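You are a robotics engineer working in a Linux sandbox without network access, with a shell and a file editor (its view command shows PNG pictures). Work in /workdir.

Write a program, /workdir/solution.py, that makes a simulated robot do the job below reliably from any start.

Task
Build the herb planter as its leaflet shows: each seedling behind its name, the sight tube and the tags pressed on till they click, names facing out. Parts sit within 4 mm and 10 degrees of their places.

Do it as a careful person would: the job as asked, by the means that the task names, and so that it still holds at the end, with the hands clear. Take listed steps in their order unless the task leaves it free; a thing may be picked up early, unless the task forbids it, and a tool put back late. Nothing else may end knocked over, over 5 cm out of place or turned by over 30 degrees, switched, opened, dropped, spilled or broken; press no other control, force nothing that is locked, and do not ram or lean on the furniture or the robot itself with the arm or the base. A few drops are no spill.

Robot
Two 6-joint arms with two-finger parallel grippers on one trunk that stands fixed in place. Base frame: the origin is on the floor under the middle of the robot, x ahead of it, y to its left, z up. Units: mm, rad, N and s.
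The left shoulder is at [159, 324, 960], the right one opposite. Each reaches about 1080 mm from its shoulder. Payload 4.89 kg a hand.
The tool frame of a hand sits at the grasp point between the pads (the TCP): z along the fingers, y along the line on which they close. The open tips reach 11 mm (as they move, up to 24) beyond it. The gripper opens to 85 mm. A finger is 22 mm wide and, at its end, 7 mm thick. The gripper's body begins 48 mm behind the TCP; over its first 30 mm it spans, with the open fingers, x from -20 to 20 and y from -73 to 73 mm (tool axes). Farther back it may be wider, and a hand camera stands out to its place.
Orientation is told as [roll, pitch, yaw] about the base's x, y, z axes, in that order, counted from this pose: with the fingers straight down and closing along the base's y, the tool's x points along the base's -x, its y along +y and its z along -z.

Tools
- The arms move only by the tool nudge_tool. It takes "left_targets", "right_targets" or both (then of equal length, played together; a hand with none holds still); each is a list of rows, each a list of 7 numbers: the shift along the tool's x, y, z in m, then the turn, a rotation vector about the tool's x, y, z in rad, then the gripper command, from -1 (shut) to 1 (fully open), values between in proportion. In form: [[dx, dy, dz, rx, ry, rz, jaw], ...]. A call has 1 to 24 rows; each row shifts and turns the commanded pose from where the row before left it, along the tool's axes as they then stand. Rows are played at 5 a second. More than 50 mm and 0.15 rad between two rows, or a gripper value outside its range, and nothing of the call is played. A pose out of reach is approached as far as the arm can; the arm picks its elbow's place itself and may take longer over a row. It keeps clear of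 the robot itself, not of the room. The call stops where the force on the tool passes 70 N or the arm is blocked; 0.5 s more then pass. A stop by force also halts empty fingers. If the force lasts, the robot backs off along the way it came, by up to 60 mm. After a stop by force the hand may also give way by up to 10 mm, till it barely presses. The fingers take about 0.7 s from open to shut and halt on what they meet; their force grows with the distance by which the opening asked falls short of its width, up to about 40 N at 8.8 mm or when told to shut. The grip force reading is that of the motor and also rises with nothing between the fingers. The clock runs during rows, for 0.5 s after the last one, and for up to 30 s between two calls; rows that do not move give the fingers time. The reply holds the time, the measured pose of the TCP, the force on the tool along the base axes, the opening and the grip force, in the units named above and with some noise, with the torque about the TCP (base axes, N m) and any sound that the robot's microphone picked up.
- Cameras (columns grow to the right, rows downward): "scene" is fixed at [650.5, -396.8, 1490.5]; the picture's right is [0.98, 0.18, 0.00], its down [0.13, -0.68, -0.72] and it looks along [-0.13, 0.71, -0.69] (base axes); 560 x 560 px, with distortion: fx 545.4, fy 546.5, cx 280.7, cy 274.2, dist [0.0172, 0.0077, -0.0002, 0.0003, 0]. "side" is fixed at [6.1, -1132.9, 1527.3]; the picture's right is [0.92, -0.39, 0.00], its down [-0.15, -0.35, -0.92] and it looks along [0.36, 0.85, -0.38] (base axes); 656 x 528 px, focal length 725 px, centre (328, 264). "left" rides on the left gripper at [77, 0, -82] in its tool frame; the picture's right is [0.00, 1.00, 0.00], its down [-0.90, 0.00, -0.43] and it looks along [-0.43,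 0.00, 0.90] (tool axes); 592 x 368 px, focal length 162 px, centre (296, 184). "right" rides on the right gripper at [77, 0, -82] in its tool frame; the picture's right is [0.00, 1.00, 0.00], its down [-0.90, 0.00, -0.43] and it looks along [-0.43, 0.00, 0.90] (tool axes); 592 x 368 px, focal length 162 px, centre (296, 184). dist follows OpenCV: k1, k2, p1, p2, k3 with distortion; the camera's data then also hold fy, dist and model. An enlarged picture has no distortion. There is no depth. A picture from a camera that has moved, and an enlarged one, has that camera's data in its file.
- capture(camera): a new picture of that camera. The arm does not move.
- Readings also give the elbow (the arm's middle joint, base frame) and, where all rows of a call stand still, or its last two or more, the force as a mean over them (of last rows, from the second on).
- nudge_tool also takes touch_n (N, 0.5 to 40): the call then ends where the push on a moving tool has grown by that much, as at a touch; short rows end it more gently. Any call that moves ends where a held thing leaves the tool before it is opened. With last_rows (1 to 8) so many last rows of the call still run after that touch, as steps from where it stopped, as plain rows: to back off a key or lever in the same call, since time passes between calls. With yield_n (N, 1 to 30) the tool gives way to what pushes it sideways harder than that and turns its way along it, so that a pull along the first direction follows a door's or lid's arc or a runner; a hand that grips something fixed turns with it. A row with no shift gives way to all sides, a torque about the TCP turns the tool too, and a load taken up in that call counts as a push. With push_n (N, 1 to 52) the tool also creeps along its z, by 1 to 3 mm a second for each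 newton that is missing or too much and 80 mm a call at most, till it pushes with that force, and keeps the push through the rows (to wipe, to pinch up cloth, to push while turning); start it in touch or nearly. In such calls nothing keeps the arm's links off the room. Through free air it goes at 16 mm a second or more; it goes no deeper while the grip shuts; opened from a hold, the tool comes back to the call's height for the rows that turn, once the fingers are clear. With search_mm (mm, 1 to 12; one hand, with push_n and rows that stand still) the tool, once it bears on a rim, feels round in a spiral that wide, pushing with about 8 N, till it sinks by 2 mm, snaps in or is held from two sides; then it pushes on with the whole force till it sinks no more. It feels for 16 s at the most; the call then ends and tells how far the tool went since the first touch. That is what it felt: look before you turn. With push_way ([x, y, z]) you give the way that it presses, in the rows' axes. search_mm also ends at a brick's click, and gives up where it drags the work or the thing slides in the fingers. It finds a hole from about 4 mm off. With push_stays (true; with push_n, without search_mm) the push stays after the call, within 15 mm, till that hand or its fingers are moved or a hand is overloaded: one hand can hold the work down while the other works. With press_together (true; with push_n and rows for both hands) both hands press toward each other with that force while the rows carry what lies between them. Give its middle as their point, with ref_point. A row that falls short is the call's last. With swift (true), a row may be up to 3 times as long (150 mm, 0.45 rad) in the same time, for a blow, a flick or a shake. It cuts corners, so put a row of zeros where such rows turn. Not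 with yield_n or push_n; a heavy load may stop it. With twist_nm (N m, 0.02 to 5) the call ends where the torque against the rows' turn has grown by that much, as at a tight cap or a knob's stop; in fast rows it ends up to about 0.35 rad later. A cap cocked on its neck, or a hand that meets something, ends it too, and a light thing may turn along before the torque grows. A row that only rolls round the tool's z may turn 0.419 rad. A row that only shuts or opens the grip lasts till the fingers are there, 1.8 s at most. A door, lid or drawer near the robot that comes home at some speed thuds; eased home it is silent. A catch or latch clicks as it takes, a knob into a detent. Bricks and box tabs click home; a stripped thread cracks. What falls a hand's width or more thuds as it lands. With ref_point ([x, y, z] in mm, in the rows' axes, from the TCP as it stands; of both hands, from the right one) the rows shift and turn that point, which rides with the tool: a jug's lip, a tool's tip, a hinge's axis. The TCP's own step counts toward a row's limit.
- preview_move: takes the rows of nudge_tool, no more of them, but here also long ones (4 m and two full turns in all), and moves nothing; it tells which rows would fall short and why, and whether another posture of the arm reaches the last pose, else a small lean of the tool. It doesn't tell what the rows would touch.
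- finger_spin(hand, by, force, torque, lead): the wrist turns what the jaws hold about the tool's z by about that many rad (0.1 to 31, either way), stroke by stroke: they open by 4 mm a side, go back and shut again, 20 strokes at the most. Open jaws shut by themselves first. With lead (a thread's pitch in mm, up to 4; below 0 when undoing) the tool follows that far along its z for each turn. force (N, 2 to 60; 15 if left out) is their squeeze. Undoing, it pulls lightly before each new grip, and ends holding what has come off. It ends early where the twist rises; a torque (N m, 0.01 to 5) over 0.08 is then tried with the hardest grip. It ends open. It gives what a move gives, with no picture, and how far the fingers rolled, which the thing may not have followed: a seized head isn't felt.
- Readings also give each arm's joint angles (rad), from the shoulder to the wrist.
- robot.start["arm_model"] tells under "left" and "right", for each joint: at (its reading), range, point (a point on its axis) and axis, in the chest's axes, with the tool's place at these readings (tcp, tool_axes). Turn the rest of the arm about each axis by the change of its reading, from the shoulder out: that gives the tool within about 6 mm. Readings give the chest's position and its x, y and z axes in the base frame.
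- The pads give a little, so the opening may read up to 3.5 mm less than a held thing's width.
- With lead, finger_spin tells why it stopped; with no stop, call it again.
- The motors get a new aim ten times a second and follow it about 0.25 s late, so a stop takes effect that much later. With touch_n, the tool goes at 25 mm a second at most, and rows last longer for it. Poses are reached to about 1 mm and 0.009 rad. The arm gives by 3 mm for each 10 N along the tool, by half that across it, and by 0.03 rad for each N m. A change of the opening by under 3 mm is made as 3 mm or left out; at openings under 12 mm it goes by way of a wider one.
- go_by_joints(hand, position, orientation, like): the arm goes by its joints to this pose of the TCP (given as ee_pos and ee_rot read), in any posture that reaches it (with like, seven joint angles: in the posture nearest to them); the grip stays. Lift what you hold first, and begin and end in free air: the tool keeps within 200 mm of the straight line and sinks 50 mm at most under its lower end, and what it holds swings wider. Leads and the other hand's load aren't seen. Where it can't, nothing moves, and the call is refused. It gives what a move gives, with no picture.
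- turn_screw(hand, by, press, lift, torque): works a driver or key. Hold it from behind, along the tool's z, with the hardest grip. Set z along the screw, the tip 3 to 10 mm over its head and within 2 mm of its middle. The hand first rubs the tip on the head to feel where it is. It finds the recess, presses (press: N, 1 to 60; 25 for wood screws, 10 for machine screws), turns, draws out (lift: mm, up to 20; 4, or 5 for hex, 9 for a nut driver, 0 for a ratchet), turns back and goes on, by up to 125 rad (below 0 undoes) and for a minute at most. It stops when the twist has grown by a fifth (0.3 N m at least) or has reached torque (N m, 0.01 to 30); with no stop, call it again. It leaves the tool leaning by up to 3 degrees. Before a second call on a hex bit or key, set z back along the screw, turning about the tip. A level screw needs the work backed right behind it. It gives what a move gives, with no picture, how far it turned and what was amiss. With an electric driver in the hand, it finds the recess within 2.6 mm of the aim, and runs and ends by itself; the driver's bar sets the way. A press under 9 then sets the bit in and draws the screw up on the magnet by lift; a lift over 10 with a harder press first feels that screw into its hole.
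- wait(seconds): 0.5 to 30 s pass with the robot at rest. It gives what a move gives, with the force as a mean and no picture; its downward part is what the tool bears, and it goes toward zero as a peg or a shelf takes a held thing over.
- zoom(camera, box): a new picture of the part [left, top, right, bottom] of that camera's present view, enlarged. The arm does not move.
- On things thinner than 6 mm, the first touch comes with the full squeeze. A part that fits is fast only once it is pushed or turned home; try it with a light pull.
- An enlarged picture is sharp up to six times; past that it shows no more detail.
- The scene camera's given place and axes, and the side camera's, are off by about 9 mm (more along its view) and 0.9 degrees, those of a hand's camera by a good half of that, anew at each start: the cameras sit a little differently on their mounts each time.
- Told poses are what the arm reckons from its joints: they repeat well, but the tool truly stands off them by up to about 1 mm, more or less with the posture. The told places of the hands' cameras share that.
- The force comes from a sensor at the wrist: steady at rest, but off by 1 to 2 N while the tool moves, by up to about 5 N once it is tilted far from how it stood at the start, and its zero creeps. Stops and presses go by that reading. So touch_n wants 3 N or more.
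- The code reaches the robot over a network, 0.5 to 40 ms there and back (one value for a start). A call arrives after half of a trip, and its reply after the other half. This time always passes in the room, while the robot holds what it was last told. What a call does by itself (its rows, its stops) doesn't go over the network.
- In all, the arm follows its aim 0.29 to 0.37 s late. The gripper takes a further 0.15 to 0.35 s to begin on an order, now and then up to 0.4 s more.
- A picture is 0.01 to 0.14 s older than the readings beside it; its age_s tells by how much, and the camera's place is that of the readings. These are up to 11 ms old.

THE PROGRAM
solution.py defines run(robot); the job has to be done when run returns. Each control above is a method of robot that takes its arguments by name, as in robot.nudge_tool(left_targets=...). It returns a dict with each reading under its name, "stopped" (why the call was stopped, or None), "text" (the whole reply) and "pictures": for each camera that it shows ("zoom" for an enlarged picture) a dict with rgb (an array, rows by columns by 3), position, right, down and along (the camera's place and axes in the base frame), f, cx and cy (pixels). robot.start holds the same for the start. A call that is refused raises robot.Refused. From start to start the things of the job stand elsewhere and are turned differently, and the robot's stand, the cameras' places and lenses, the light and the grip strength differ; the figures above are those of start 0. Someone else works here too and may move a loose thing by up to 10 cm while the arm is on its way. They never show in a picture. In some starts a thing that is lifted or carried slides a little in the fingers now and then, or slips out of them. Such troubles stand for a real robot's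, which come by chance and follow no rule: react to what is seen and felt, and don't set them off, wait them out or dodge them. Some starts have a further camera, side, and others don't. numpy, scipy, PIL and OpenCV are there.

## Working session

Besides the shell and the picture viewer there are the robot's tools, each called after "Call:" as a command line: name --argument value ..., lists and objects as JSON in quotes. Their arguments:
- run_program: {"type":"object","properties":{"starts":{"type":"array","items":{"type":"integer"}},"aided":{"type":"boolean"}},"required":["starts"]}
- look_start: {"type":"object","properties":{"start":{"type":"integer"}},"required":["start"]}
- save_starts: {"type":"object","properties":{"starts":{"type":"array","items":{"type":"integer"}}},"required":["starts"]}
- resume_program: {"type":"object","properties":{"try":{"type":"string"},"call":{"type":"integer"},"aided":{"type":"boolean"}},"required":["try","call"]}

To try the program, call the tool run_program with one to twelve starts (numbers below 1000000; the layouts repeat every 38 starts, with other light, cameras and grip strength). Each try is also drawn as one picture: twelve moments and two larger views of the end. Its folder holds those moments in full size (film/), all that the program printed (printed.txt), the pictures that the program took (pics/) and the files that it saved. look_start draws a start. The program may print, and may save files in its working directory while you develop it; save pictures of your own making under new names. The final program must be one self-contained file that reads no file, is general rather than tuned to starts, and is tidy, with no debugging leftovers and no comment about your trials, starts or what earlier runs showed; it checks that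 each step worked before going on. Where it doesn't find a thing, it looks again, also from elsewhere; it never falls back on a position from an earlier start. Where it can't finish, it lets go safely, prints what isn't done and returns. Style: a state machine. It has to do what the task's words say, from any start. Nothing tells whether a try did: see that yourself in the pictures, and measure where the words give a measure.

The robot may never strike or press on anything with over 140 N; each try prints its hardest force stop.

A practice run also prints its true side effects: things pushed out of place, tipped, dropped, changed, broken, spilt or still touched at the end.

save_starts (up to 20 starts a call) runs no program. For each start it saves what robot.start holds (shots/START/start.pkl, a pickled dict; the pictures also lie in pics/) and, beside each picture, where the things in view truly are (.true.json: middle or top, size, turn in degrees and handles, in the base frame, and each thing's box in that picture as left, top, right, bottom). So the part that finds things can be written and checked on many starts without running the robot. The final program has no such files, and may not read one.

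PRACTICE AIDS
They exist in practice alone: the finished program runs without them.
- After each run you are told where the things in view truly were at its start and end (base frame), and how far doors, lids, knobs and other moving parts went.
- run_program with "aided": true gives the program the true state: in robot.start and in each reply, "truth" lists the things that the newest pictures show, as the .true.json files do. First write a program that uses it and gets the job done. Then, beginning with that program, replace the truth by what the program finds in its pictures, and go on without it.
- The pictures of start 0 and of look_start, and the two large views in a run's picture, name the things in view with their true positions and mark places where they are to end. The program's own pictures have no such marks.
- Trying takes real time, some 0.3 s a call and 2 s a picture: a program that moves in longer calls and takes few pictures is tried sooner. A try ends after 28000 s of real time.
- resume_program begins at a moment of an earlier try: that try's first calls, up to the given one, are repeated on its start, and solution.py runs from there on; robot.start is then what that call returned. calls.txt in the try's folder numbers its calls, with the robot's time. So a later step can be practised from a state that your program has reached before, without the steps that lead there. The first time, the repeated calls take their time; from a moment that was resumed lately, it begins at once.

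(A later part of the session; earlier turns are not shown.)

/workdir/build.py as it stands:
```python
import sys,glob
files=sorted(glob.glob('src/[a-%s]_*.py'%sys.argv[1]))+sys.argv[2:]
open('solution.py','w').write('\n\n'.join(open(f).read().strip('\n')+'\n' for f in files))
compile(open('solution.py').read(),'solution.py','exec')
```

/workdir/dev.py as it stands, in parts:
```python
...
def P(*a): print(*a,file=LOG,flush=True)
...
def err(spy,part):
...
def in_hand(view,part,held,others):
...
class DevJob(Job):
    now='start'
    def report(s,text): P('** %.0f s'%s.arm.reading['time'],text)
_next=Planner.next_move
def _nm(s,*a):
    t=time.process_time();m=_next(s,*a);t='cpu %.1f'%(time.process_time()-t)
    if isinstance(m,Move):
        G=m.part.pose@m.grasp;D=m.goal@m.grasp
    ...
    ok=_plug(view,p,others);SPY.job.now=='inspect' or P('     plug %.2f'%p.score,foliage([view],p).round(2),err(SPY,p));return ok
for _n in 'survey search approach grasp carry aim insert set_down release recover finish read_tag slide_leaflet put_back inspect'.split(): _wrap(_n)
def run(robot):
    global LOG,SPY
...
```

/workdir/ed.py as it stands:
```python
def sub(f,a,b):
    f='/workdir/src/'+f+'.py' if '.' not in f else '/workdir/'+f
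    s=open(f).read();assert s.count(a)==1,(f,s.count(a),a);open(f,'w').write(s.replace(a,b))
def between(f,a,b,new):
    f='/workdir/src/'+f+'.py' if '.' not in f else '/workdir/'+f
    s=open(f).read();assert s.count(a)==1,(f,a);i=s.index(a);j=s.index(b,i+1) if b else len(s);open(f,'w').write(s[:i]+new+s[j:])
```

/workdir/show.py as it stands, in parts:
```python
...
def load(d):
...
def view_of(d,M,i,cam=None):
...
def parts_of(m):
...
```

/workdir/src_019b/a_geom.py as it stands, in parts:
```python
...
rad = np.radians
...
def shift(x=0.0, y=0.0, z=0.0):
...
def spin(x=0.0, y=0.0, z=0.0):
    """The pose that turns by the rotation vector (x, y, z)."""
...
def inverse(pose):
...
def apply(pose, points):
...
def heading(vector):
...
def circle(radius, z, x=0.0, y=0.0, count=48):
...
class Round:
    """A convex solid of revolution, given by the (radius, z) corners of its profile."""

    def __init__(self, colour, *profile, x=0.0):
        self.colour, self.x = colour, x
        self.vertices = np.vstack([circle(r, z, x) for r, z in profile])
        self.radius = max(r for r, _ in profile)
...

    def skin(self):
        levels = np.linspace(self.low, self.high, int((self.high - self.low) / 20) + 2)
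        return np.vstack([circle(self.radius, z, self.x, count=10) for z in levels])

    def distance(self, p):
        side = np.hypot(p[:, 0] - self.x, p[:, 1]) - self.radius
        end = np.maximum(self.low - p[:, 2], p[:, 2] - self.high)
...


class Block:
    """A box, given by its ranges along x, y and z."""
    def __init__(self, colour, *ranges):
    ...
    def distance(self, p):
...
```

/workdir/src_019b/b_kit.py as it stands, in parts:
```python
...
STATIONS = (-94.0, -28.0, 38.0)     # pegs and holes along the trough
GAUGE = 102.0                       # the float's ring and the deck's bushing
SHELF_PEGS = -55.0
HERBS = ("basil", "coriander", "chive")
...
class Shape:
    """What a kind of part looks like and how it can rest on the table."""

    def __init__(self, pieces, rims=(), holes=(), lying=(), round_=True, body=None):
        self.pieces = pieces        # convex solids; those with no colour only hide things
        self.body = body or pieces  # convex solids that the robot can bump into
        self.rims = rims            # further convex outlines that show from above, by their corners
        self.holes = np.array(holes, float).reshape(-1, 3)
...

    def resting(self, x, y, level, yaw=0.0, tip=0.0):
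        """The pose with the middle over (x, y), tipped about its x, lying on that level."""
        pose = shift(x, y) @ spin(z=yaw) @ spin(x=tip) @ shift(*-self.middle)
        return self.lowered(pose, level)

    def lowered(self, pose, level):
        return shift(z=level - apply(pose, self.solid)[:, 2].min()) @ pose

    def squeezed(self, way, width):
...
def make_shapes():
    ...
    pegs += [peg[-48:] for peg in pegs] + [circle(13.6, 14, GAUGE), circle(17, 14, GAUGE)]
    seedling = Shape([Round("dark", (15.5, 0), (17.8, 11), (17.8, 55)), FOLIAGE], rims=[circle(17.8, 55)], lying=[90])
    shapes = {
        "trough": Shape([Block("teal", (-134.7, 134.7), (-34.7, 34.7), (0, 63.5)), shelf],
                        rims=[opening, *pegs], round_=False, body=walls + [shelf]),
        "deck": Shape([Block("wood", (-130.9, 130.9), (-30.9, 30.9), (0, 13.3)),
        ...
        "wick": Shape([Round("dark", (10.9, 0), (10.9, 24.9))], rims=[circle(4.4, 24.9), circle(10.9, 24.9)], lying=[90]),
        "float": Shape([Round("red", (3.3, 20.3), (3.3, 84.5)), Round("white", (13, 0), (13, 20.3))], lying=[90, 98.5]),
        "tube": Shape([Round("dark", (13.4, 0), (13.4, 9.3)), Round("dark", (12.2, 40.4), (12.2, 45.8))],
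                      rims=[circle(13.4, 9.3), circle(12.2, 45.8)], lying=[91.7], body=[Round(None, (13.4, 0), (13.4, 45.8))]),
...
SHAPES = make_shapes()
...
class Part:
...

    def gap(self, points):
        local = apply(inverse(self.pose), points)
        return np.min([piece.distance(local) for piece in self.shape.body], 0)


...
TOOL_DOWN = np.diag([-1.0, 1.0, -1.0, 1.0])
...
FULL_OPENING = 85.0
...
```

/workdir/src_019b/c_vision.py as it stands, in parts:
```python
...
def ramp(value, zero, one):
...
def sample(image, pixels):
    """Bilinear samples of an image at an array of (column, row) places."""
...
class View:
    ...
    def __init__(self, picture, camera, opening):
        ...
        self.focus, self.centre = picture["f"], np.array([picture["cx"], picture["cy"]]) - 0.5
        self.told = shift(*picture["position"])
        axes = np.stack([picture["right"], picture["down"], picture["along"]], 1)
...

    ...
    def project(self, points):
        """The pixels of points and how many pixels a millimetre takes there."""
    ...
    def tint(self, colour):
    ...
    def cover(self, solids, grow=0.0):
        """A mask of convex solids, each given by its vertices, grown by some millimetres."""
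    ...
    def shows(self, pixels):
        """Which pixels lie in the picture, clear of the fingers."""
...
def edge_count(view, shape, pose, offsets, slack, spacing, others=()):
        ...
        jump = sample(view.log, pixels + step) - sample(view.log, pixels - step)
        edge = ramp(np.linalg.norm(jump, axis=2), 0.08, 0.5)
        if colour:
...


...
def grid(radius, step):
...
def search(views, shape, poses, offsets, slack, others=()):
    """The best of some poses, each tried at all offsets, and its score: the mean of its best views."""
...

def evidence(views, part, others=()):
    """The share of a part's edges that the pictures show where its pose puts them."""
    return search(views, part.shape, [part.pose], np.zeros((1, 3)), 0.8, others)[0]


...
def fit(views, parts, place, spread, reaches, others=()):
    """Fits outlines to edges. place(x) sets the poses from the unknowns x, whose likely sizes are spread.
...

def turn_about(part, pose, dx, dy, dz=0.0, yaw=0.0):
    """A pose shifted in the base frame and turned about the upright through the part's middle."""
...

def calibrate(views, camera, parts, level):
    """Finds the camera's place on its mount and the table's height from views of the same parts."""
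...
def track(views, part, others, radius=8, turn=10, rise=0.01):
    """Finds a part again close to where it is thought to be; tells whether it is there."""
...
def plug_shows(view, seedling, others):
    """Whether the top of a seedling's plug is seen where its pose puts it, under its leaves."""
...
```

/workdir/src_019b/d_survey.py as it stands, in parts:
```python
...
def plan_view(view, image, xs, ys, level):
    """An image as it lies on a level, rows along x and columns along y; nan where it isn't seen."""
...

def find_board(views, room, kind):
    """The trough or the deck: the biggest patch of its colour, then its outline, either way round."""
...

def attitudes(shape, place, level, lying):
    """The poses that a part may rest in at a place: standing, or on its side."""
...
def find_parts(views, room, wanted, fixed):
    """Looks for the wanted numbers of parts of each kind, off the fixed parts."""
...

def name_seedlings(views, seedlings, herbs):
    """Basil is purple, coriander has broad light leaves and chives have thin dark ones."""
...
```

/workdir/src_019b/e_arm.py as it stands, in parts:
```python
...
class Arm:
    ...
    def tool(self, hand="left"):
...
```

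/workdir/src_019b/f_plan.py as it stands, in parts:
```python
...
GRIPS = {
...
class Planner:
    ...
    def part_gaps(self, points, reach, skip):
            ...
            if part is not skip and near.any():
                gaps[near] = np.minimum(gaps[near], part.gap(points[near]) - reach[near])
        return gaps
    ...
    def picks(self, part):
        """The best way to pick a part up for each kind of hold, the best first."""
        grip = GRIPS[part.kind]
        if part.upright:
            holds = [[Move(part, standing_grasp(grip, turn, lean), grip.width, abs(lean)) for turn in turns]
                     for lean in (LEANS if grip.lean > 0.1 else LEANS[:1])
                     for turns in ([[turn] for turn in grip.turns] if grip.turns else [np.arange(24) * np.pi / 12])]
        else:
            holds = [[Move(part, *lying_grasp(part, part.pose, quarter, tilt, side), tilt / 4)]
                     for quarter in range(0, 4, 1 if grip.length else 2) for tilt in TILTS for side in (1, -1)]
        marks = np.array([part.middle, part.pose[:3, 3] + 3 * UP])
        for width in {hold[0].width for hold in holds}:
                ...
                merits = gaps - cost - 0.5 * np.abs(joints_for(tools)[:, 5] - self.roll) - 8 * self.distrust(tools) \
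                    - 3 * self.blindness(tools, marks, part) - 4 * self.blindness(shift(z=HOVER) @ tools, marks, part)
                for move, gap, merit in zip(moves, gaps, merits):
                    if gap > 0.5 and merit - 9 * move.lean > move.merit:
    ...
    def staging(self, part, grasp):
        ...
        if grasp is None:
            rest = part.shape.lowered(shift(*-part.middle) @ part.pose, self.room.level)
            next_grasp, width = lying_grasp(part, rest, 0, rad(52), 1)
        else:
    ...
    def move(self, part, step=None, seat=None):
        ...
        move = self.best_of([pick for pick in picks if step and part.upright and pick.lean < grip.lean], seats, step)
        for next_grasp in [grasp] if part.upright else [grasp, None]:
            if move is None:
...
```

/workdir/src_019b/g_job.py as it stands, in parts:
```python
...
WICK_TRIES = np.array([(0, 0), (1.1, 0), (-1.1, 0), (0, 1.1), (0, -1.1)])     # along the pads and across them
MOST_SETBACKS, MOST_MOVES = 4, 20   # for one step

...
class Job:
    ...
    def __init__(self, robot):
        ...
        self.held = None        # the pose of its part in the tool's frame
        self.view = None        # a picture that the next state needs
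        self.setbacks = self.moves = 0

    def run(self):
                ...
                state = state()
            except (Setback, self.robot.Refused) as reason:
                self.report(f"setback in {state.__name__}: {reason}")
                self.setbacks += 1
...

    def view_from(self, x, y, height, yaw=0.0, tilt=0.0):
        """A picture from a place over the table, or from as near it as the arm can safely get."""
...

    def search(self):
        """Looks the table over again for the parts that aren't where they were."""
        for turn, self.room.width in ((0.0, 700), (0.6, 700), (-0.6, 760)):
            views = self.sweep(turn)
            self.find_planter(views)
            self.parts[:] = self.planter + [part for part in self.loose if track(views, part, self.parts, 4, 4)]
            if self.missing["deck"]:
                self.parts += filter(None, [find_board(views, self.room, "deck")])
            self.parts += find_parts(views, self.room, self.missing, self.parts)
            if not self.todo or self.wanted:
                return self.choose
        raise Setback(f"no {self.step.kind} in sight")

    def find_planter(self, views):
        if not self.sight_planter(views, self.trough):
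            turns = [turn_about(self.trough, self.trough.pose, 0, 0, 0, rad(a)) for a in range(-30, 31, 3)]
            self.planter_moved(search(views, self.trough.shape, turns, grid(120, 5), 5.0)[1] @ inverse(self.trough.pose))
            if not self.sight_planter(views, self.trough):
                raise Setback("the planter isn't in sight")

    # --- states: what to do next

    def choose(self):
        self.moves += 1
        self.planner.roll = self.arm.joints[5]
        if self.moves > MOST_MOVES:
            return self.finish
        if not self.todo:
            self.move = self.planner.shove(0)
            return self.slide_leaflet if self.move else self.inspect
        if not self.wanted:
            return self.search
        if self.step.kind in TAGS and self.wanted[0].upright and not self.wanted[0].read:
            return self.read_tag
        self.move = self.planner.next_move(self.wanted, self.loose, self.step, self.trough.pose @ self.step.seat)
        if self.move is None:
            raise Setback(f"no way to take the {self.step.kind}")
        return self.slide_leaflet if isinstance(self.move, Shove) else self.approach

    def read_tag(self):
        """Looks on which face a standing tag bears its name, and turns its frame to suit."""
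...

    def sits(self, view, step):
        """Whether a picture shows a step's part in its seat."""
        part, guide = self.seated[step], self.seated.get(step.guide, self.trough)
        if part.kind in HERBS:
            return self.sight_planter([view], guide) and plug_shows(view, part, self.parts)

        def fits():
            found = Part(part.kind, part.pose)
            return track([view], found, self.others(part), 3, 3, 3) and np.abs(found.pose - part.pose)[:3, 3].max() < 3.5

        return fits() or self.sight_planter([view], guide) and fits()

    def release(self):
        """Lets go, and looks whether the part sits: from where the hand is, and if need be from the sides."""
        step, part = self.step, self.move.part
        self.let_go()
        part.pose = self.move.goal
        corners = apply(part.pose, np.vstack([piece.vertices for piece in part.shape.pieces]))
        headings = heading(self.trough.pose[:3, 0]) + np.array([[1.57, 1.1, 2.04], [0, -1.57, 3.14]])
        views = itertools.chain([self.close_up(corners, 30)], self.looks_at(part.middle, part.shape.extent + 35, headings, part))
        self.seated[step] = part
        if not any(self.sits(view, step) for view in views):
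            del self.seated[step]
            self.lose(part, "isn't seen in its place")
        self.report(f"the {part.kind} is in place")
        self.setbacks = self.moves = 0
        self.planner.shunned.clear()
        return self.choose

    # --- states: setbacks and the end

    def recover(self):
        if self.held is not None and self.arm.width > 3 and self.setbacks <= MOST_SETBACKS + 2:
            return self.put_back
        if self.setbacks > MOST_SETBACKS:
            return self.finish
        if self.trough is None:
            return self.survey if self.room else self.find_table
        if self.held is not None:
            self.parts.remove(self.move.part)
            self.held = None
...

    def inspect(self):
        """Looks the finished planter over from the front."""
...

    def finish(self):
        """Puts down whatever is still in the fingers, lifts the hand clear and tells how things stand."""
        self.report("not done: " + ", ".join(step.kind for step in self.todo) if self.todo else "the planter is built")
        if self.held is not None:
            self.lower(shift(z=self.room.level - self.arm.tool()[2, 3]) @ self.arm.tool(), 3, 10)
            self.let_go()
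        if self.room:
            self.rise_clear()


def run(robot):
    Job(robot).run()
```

View /workdir/v/a.png

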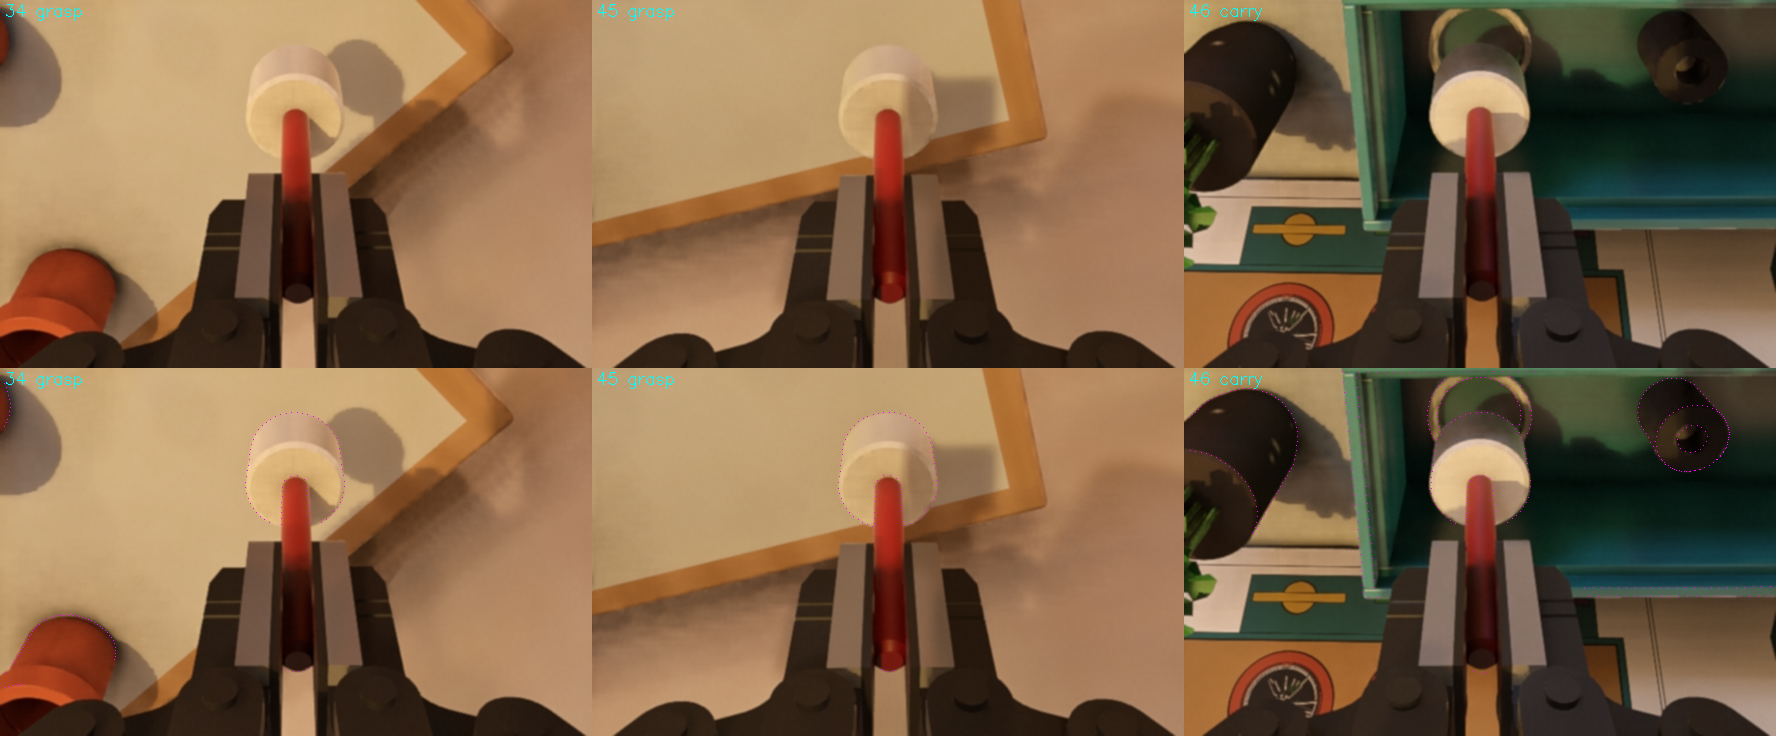

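```bash
cd /workdir
cat > /tmp/e1.py <<'EOF'
import sys;sys.path.insert(0,'/workdir')
from ed import *
# ---- kit
sub('b_kit','''    def __init__(self, pieces, rims=(), holes=(), lying=(), round_=True, body=None):
        self.pieces = pieces        # convex solids; those with no colour only hide things
        self.body = body or pieces  # convex solids that the robot can bump into
''','''    def __init__(self, pieces, rims=(), holes=(), lying=(), round_=True, body=None, snags=(), contrast=0.5):
        self.pieces = pieces        # convex solids; those with no colour only hide things
        self.body = body or pieces  # convex solids that block the robot and its sight
        self.snags = list(snags)    # further ones that only the fingers need to mind
        self.contrast = contrast    # the step in log colour at which one of its edges counts in full
''')
sub('b_kit','''    def lowered(self, pose, level):
        return shift(z=level - apply(pose, self.solid)[:, 2].min()) @ pose
''','')
sub('b_kit','''        return self.lowered(pose, level)

''','''        return shift(z=level - apply(pose, self.solid)[:, 2].min()) @ pose
''')
sub('b_kit','''    seedling = Shape(''','''    snags = [Round(None, (4, 0), (4, top), x=x, y=y) for x in STATIONS for y, top in ((0, 25), (SHELF_PEGS, 20.8))] \\
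        + [Round(None, (17, 0), (17, 14), x=GAUGE), Block(None, (-134.7, 134.7), (-34.7, 34.7), (0, 7.5))]
    seedling = Shape(''')
sub('b_kit','body=walls + [shelf]),','body=walls + [shelf], snags=snags),')
sub('b_kit','''Round("white", (13, 0), (13, 20.3))], lying=[90, 98.5]),''','''Round("white", (13, 0), (13, 20.3))],
                       lying=[90, 98.5], contrast=0.2),''')
sub('b_kit','''    def gap(self, points):
        local = apply(inverse(self.pose), points)
        return np.min([piece.distance(local) for piece in self.shape.body], 0)''','''    def gap(self, points, snags=False):
        local = apply(inverse(self.pose), points)
        return np.min([piece.distance(local) for piece in self.shape.body + self.shape.snags * snags], 0)''')
sub('a_geom','''    def __init__(self, colour, *profile, x=0.0):
        self.colour, self.x = colour, x
        self.vertices = np.vstack([circle(r, z, x) for r, z in profile])''','''    def __init__(self, colour, *profile, x=0.0, y=0.0):
        self.colour, self.x, self.y = colour, x, y
        self.vertices = np.vstack([circle(r, z, x, y) for r, z in profile])''')
sub('a_geom','circle(self.radius, z, self.x, count=10)','circle(self.radius, z, self.x, self.y, 10)')
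sub('a_geom','np.hypot(p[:, 0] - self.x, p[:, 1]) - self.radius','np.hypot(p[:, 0] - self.x, p[:, 1] - self.y) - self.radius')
# ---- vision
sub('c_vision','edge = ramp(np.linalg.norm(jump, axis=2), 0.08, 0.5)','edge = ramp(np.linalg.norm(jump, axis=2), 0.08, shape.contrast)')
between('c_vision','def turn_about(','def calibrate(','''def turn_about(part, pose, dx, dy, dz=0.0, yaw=0.0, roll=0.0, pitch=0.0):
    """A pose shifted along the base's axes and turned about them through the part's middle."""
    middle = apply(pose, part.shape.middle)
    return shift(*(middle + (dx, dy, dz))) @ spin(roll, pitch, yaw) @ shift(*-middle) @ pose


def refine(views, part, others=(), reaches=(3, 2, 1.2, 1.0), rise=0.01, tilt=1e-6):
    """Fits a resting part's place and heading, and its height and slant as far as it may rise and tilt."""
    start = part.pose

    def place(x):
        part.pose = turn_about(part, start, *x)

    turns = not (part.shape.round and part.upright)
    fit(views, [part], place, (10, 10, rise, 0.3 if turns else 1e-6, tilt, tilt), reaches, others)


''')
# ---- survey
between('d_survey','def find_board(','def attitudes(','''def find_board(views, room, kind, heights=(0,)):
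    """The trough or the deck: the biggest patch of its colour, then its outline, either way round.

    With more heights than one it may lie on other things, and aslant."""
    shape, free = SHAPES[kind], {"rise": 20, "tilt": 0.2} if len(heights) > 1 else {}
    xs, ys = room.front + np.arange(18, 400, 3.0), room.left - np.arange(18, 690, 3.0)
    level = room.level + np.mean(heights) + shape.middle[2]
    layers = np.nan_to_num([plan_view(view, view.tint(shape.colour), xs, ys, level) for view in views])
    mask = ndimage.binary_closing(layers.max(0) > 0.5, iterations=2)
    mask = ndimage.binary_opening(ndimage.binary_fill_holes(mask), iterations=4)
    labels, count = ndimage.label(mask)
    if not count:
        return None
    cells = np.argwhere(labels == 1 + np.bincount(labels.ravel())[1:].argmax())
    points = np.c_[xs[cells[:, 0]], ys[cells[:, 1]]]
    x, y = points.mean(0)
    yaw = heading(np.linalg.svd(points - (x, y), full_matrices=False)[2][0])
    ways = []
    for half, height in itertools.product((0, np.pi), heights):
        poses = [shape.resting(x, y, room.level + height, yaw + half + rad(a)) for a in (-6, -3, 0, 3, 6)]
        score, pose = search(views, shape, poses, grid(32, 4), 5.0)
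        way = Part(kind, pose)
        refine(views, way, (), (14, 9) * bool(free) + (6, 4, 2.5, 1.3, 1.0), **free)
        way.score = match_score(views, way, 5.0) + evidence(views, way)
        if score > 0.25 and way.score > 0.7:
            ways.append(way)
    return max(ways, key=lambda way: way.score, default=None)


''')
sub('d_survey','match_score(views, way, 5.0) + evidence(views, way)','evidence(views, way, (), 5.0) + evidence(views, way)')
sub('c_vision','''def evidence(views, part, others=()):
    """The share of a part's edges that the pictures show where its pose puts them."""
    return search(views, part.shape, [part.pose], np.zeros((1, 3)), 0.8, others)[0]''','''def evidence(views, part, others=(), slack=0.8):
    """The share of a part's edges that the pictures show where its pose puts them."""
    return search(views, part.shape, [part.pose], np.zeros((1, 3)), slack, others)[0]''')
sub('d_survey','''def name_seedlings(''','''def colour_clouds(views, room, colour, radius, place, others):
    """Clouds of points near a place, round each of which the pictures show a ball of a colour that no known part has."""
    steps = np.arange(-92, 93, 4.0)
    cells = np.stack(np.meshgrid(place[0] + steps, place[1] + steps, room.level + np.arange(3, 130, 4.0), indexing="ij"), -1)
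    known = [apply(part.pose, piece.vertices) for part in others for piece in part.shape.pieces if piece.colour == colour]
    votes = np.zeros(cells.shape[:3])
    for view in views:
        patches = ndimage.binary_fill_holes((view.tint(colour) > 0.4) & (view.cover(known, 1.0) == 0))
        pixels, scale = view.project(cells)
        depth = sample(cv2.distanceTransform(patches.astype(np.uint8), cv2.DIST_L2, 3), pixels) / scale
        votes += view.shows(pixels) * np.minimum(depth / radius, 1)
    inside = votes > 0.5 * len(views) - 0.4
    if not inside.any():
        return []
    inside[inside] = np.min([part.gap(cells[inside], True) for part in others], 0) > 0
    labels, count = ndimage.label(inside)
    clouds = [labels == 1 + index for index in np.argsort(-ndimage.maximum(votes, labels, np.arange(count) + 1))[:5]]
    return [cells[cloud][np.argsort(-votes[cloud])[:300]] for cloud in clouds]


def find_fallen(views, room, kind, place, others):
    """A part in any attitude near a place, on the table or on other parts; or None."""
    shape = SHAPES[kind]
    core = shape.pieces[0]
    centre = shift(z=-(core.low + core.high) / 2)
    slants = np.arccos(np.linspace(1, -1, 90))
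    poses = [spin(z=2.4 * k) @ spin(x=slant) @ spin(z=roll) @ centre for k, slant in enumerate(slants)
             for roll in ([0] if shape.round else np.arange(6) * np.pi / 6)]
    found = []
    for cloud in colour_clouds(views, room, core.colour, 0.7 * core.radius, place, others):
        middle = cloud.mean(0)
        guesses = [search(views, shape, [shift(*middle) @ pose], cloud - middle, 2.5) for pose in poses]
        for score, pose in sorted(guesses, key=lambda guess: -guess[0])[:6]:
            part = Part(kind, pose)
            refine(views, part, others, (6, 4, 2.5, 1.5, 1.2, 1.0), 10, 0.3)
            part.score = (evidence(views, part, others) + evidence(views, part, others, 1.6)) / 2
            inner = 0.7 * part.outline + 0.3 * part.middle
            if part.score > 0.5 and inner[:, 2].min() > room.level and min(other.gap(inner).min() for other in others) > 0:
                found.append(part)
    part = max(found, key=lambda part: part.score, default=None)
    if part:
        up = part.pose[2, :2]       # as with any part on its side, y is to point upward
        part.pose = part.pose @ spin(z=heading(up) - np.pi / 2 if shape.round else np.pi * (up[1] < 0))
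    return part


def name_seedlings(''')
# ---- planner
sub('f_plan','part.gap(points[near]) - reach[near])','part.gap(points[near], True) - reach[near])')
sub('f_plan','''        grip = GRIPS[part.kind]
        if part.upright:
            holds = [[Move(part, standing_grasp(grip, turn, lean), grip.width, abs(lean)) for turn in turns]
                     for lean in (LEANS if grip.lean > 0.1 else LEANS[:1])
                     for turns in ([[turn] for turn in grip.turns] if grip.turns else [np.arange(24) * np.pi / 12])]
        else:
            holds = [[Move(part, *lying_grasp(part, part.pose, quarter, tilt, side), tilt / 4)]
                     for quarter in range(0, 4, 1 if grip.length else 2) for tilt in TILTS for side in (1, -1)]
''','''        grip, holds = GRIPS[part.kind], []
        if part.pose[2, 2] > 0.4:
            holds += [[Move(part, standing_grasp(grip, turn, lean), grip.width, abs(lean)) for turn in turns]
                      for lean in (LEANS if grip.lean > 0.1 else LEANS[:1])
                      for turns in ([[turn] for turn in grip.turns] if grip.turns else [np.arange(24) * np.pi / 12])]
        if not part.upright:
            holds += [[Move(part, *lying_grasp(part, part.pose, quarter, tilt, side), tilt / 4)]
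                      for quarter in range(0, 4, 1 if grip.length else 2) for tilt in TILTS for side in (1, -1)]
''')
sub('f_plan','''                    - 3 * self.blindness(tools, marks, part) - 4 * self.blindness(shift(z=HOVER) @ tools, marks, part)
''','''                    - 3 * self.blindness(tools, marks, part) - 4 * self.blindness(shift(z=HOVER) @ tools, marks, part) \\
                    - 30 * np.abs(tools[:, 2, 1])
''')
sub('f_plan','''            rest = part.shape.lowered(shift(*-part.middle) @ part.pose, self.room.level)
''','''            rest = part.shape.resting(0, 0, self.room.level, 0, part.shape.lying[-1])
''')
sub('f_plan','''for next_grasp in [grasp] if part.upright else [grasp, None]:''','''for next_grasp in [grasp] if part.upright or not part.shape.lying else [grasp, None]:''')
EOF
python3 /tmp/e1.py && grep -n 'lowered' src/*.py truth.py t_*.py | head; sed -n 1,40p truth.py
```

```text
def kind_of(n):
    for k in ('trough','deck','wick','float','tube','pot','basil','coriander','chive'):
        if k in n: return k
    for k in ('purple','green','yellow'):
        if k in n and 'tag' in n: return k+' tag'
def true_part(t):
    k=kind_of(t['name'])
    if k is None: return None
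    c=np.array(t['centre'],float);R=spin(z=rad(t['yaw']));m=SHAPES[k].middle
    if k=='trough': return Part(k,shift(*c)@R@shift(0,16.5,-32))
    if t['tilt']>45:
        if k in TAGS: return Part(k,shift(*c)@R@spin(x=rad(t['tilt']))@shift(z=-17))
        return Part(k,shift(*c)@R@spin(y=rad(t['tilt']))@shift(*-m))
    if k in TAGS or k=='deck' or True:
        h={'basil':51,'coriander':51,'chive':51,'float':42.5,'wick':12.5,'pot':25,'tube':23,'deck':11.1}.get(k,17)
        return Part(k,shift(c[0],c[1],c[2]-h)@R)
```

```bash
cd /workdir && cat > /tmp/e2.py <<'EOF'
import sys;sys.path.insert(0,'/workdir')
from ed import *
sub('f_plan','''            rest = part.shape.resting(0, 0, self.room.level, 0, part.shape.lying[-1])
''','''            tip = min(part.shape.lying, key=lambda tip: abs(np.cos(tip) - part.pose[2, 2]))
            rest = part.shape.resting(0, 0, self.room.level, 0, tip)
''')
sub('g_job','MOST_SETBACKS, MOST_MOVES = 4, 20 ','MOST_SETBACKS, MOST_MOVES = 7, 24 ')
sub('g_job','''            except (Setback, self.robot.Refused) as reason:
''','''            except Exception as reason:     # a setback, a refused call or anything else: the way on is the same
''')
sub('g_job','''        self.view = None        # a picture that the next state needs
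''','''        self.view = None        # a picture that the next state needs
        self.doubtful = []      # parts that were only half made out
''')
between('g_job','    def search(self):','    def find_planter(','''    def search(self):
        """Looks the table over again for the parts that aren't where they were."""
        self.room.width = 760 if self.setbacks > 2 else 700
        views = self.sweep((0.6, 0.0, -0.6)[self.setbacks % 3])
        self.find_planter(views)
        self.parts[:] = self.planter + [part for part in self.loose if track(views, part, self.parts, 4, 4)]
        if self.missing["deck"]:
            self.parts += filter(None, [find_board(views, self.room, "deck", (0, 20, 40, 60))])
        found = find_parts(views, self.room, self.missing, self.parts)
        self.doubtful = [part for part in found if part.score < 0.7 or self.setbacks > 1]
        self.parts += [part for part in found if part not in self.doubtful]
        return self.search_seat if any(self.missing.values()) else self.choose

    def search_seat(self):
        """A part that slipped out over its seat may have dropped right into it."""
        if self.todo and self.missing[self.step.kind] and not self.step.clicks:
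            part = Part(self.step.kind, self.trough.pose @ self.step.seat)
            self.parts.append(part)
            if not self.take_as_seated(part, self.looks_round(part.middle, part.shape.extent + 35, part), 2):
                self.parts.remove(part)
        return self.search_closely

    def search_closely(self):
        """Looks from all round at the places where a missing part may have fallen, to lie in any way."""
        places = [part.middle for part in self.doubtful] + [apply(self.trough.pose, (x, -15, 0)) for x in (-65, 65)]
        if isinstance(self.move, Move) and self.move.part not in self.parts:
            places.insert(len(self.doubtful), self.move.part.middle)
        for x, y, _ in places:
            kinds = [kind for kind, count in self.missing.items() if count and kind != "deck"]
            place = np.array([x, y, self.room.level + 40])
            views = list(self.looks_round(place, 90, distances=(125, 160))) if kinds else []
            for kind in kinds if len(views) > 1 else ():
                part = find_fallen(views, self.room, kind, place, self.parts)
                if part and self.room.holds(part.middle)[0]:
                    self.parts.append(part)
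                    if kind in HERBS:
                        name_seedlings(views, [part], [herb for herb in kinds if herb in HERBS])
        self.parts += [part for part in self.doubtful
                       if self.missing[part.kind] > 0 and all(other.distance(part.middle[None])[0] > 0 for other in self.parts)]
        if self.todo and not self.wanted:
            raise Setback(f"no {self.step.kind} in sight")
        return self.choose

''')
sub('g_job','''    def view_from(self''','''    def looks_round(self, target, margin, part=None, **options):
        """Pictures of a point from four sides, across the trough and along it."""
        sides = heading(self.trough.pose[:3, 0]) + np.array([1, 0, -1, 2])[:, None] * np.pi / 2
        return self.looks_at(target, margin, sides + (0, 0.45, -0.45), part, **options)

    def view_from(self''')
sub('g_job','return self.slide_leaflet if self.move else self.inspect','return self.slide_leaflet if self.move else self.finish')
between('g_job','    def sits(self','    # --- states: setbacks and the end','''    def sits(self, view, step):
        """Whether a picture shows a step's part in its seat."""
        part, guide = self.seated[step], self.seated.get(step.guide, self.trough)
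        if part.kind in HERBS:
            return self.sight_planter([view], guide) and plug_shows(view, part, self.parts)

        def fits():
            found, others = Part(part.kind, part.pose), self.others(part)
            there = track([view], found, others, 3, 3, 3)
            if part.kind == "deck":     # one end may ride on the trough's rim
                refine([view], found, others, (2.5, 1.5, 1.2, 1.0, 0.8), 3, 0.03)
            return there and np.abs(found.outline - part.outline).max() < 3.5

        return fits() or self.sight_planter([view], guide) and fits()

    def take_as_seated(self, part, views, needed):
        """Counts the step as done if so many of some pictures show the part in its seat; tells whether they do."""
        step = self.step
        self.seated[step] = part
        try:
            done = len(list(itertools.islice(filter(lambda view: self.sits(view, step), views), needed))) == needed
        finally:
            del self.seated[step]
        if done:
            self.seated[step] = part
            self.report(f"the {part.kind} is in place")
            self.setbacks = self.moves = 0
            self.planner.shunned.clear()
        return done

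    def release(self):
        """Lets go. Unless the part has clicked home, looks whether it sits: from there, and if need be from all round."""
        part = self.move.part
        self.let_go()
        part.pose = self.move.goal
        corners = apply(part.pose, np.vstack([piece.vertices for piece in part.shape.pieces]))
        views = itertools.chain([self.close_up(corners, 30)], self.looks_round(part.middle, part.shape.extent + 35, part))
        if not self.take_as_seated(part, views, 0 if self.step.clicks else 1):
            self.lose(part, "isn't seen in its place")
        return self.choose

''')
between('g_job','    def inspect(self):','def run(robot)','''    def finish(self):
        """Puts down whatever is still in the fingers, takes the hand clear and tells how things stand."""
        self.report("not done: " + ", ".join(step.kind for step in self.todo) if self.todo else "the planter is built")
        if self.held is not None:
            self.lower(shift(z=self.room.level - self.arm.tool()[2, 3]) @ self.arm.tool(), 3, 10)
            self.let_go()
        if self.room:
            self.rise_clear()
            self.travel(OVERVIEWS[0] @ TOOL_DOWN, FULL_OPENING)


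''')
EOF
python3 /tmp/e2.py && python3 build.py g && python3 -c "import solution"
```

```text
(no output)
```

```bash
cd /workdir && cat > /tmp/e3.py <<'EOF'
import sys;sys.path.insert(0,'/workdir')
from ed import *
between('g_job','    def release(self):','    # --- states: setbacks and the end','''    def release(self):
        """Lets go. Unless the part has clicked home, looks whether it sits: from there, and if need be from all round."""
        part = self.move.part
        self.let_go()
        part.pose = self.move.goal

        def views():
            yield self.close_up(apply(part.pose, np.vstack([piece.vertices for piece in part.shape.pieces])), 30)
            yield from self.looks_round(part.middle, part.shape.extent + 35, part)

        if not self.take_as_seated(part, views(), 0 if self.step.clicks else 1):
            self.lose(part, "isn't seen in its place")
        return self.choose

''')
sub('dev.py','''    def report(s,text): P('** %.0f s'%s.arm.reading['time'],text)''','''    def report(s,text):
        P('** %.0f s'%s.arm.reading['time'],text)
        import sys
        e=sys.exc_info()[1]
        if e is not None and not isinstance(e,Setback): P(traceback.format_exc())''')
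sub('dev.py',"slide_leaflet put_back inspect'","slide_leaflet put_back search_seat search_closely'")
sub('dev.py','''def run(robot):''','''_ff=find_fallen
def find_fallen(views,room,kind,place,others):
    t=time.process_time();p=_ff(views,room,kind,place,others)
    P('  fallen? p%d..%d'%(SPY.pics-len(views),SPY.pics-1),kind,place[:2].round(),p and '%.2f at %s tilt %.0f %s'%(p.score,p.middle.round(),np.degrees(np.arccos(p.pose[2,2])),err(SPY,p)),'cpu %.0f'%(time.process_time()-t));return p
_fp=find_parts
def find_parts(views,room,wanted,fixed):
    r=_fp(views,room,wanted,fixed)
    if SPY.job.now=='search': P('  sweep',[k for k,v in wanted.items() if v],[(p.kind,round(p.score,2),p.middle.round().tolist()) for p in r])
    return r
def run(robot):''')
EOF
python3 /tmp/e3.py; cat > drops.py <<'EOF'
DROPS=None
def _travel(s,goal,opening=None):
    global DROPS
    if DROPS is None:
        rng=np.random.default_rng(int(abs(SPY.start['pictures']['scene']['position'][0]*1000))+SEED)
        DROPS={int(k):(1.0 if rng.random()<.4 else rng.uniform(.55,.95)) for k in rng.choice(15,5,replace=False)}
    k=STEPS.index(s.step) if s.todo else -1
    if s.held is not None and s.now=='carry' and s.move.final and k in DROPS:
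        f=DROPS.pop(k);arm=s.arm
        poses=s.planner.route(arm.tool(),goal,arm.width,s.move.part,s.held)
        n=len(poses) if f==1 else max(2,int(f*len(poses)))
        was=arm.opening
        arm.play(poses[:n-2]);arm.opening=min(85,s.move.width+10);arm.play(poses[n-2:n]+[poses[n-1]]*4)
        at=apply(inverse(s.trough.pose),apply(arm.tool()@s.held,s.move.part.shape.middle))
        P('** DROP',s.move.part.kind,'%.2f'%f,at.round());arm.grip(0)
        s.check_hold()
    return Job.travel(s,goal,opening)
DevJob.travel=_travel
SEED=0
EOF
python3 build.py g truth.py dev.py drops.py && python3 -c "import solution" && cat > t_float.py <<'EOF'
import sys
exec(open('show.py').read().split("if __name__")[0])
for d in sorted(glob.glob('runs/020_start*'))+sorted(glob.glob('runs/019_start*')):
    M=load(d);out=[]
    for i,m in enumerate(M):
        if m['state'] in('grasp','carry') and m['held'] is not None and m['parts'][m['part']][0]=='float':
            ps=parts_of(m);v=view_of(d,M,i);p=ps[m['part']]
            h=in_hand(v,p,m['held'],ps)
            out.append('%.2f %s'%(p.score,h is not None and (h-m['held'])[:3,3].round(1)))
    print(d[5:],out)
EOF
python3 t_float.py
```

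```text
020_start0 ['1.00 [-0.   0.1 -0.1]', '0.99 [ 0.   0.  -0.2]']
020_start14 ['0.83 [-0.2 -0.1 -0.8]', '0.98 [-0.   0.1 -0. ]']
020_start2 ['0.79 [-0.  -0.1 -1.6]', '0.88 [-0.9  0.1  0.5]', '0.94 [ 0.  -0.1 -0.1]']
020_start3 ['0.92 [-0.7 -0.1 -0.1]', '0.93 [ 0. -0.  0.]']
020_start30 ['0.93 [-0.2 -0.5 -1.6]', '0.97 [ 0.1 -0.  -0.2]']
020_start32 ['0.86 [-0.1  0.1 -0.9]', '0.98 [-0.1  0.1 -0.2]']
020_start33 ['0.84 [-0.2 -0.1 -0.3]', '0.97 [-0.   0.  -0.2]']
020_start34 ['0.96 [-0.3 -0.  -0.8]', '0.97 [ 0.  -0.1 -0.1]']
020_start36 ['0.78 [-0.7  0.1 -0.8]', '0.98 [0.1 0.1 0.1]']
020_start6 ['0.87 [-0.2 -0.1 -0.8]', '0.98 [-0.1  0.1 -0.1]']
020_start7 ['0.94 [-0.3 -0.1 -0.2]', '1.00 [-0.   0.  -0.2]']
020_start8 ['0.79 [-0.1 -0.1 -1.5]', '0.98 [-0.1 -0.  -0. ]']
019_start14 ['0.83 [-0.1 -0.  -0.9]', '0.98 [-0.   0.1 -0.1]']
019_start15 ['0.98 [-0.2  0.1 -0.2]', '0.99 [ 0.   0.  -0.1]']
019_start19 ['0.80 [-0.8 -0.5 -0.2]', '0.97 [-0.1 -0.1 -0. ]']
019_start2 ['0.79 [ 0.   0.1 -0.7]', '0.98 [ 0.1 -0.  -0.2]']
019_start30 ['0.95 [-0.   0.  -1.4]', '0.98 [-0.  -0.1  0.1]']
019_start32 ['0.88 [-0.  -0.  -1.5]', '0.98 [-0.1  0.1 -0.2]']
019_start33 ['0.83 [-0.1 -0.1 -0.2]', '0.98 [-0.   0.1 -0.3]']
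019_start34 ['0.98 [-0.3  0.  -0.3]', '0.97 [ 0.  -0.  -0.1]']
019_start36 []
019_start6 ['0.81 [-0.1 -0.2 -0.8]', '0.96 [-0.1  0.  -0.1]']
019_start7 []
019_start8 []
```

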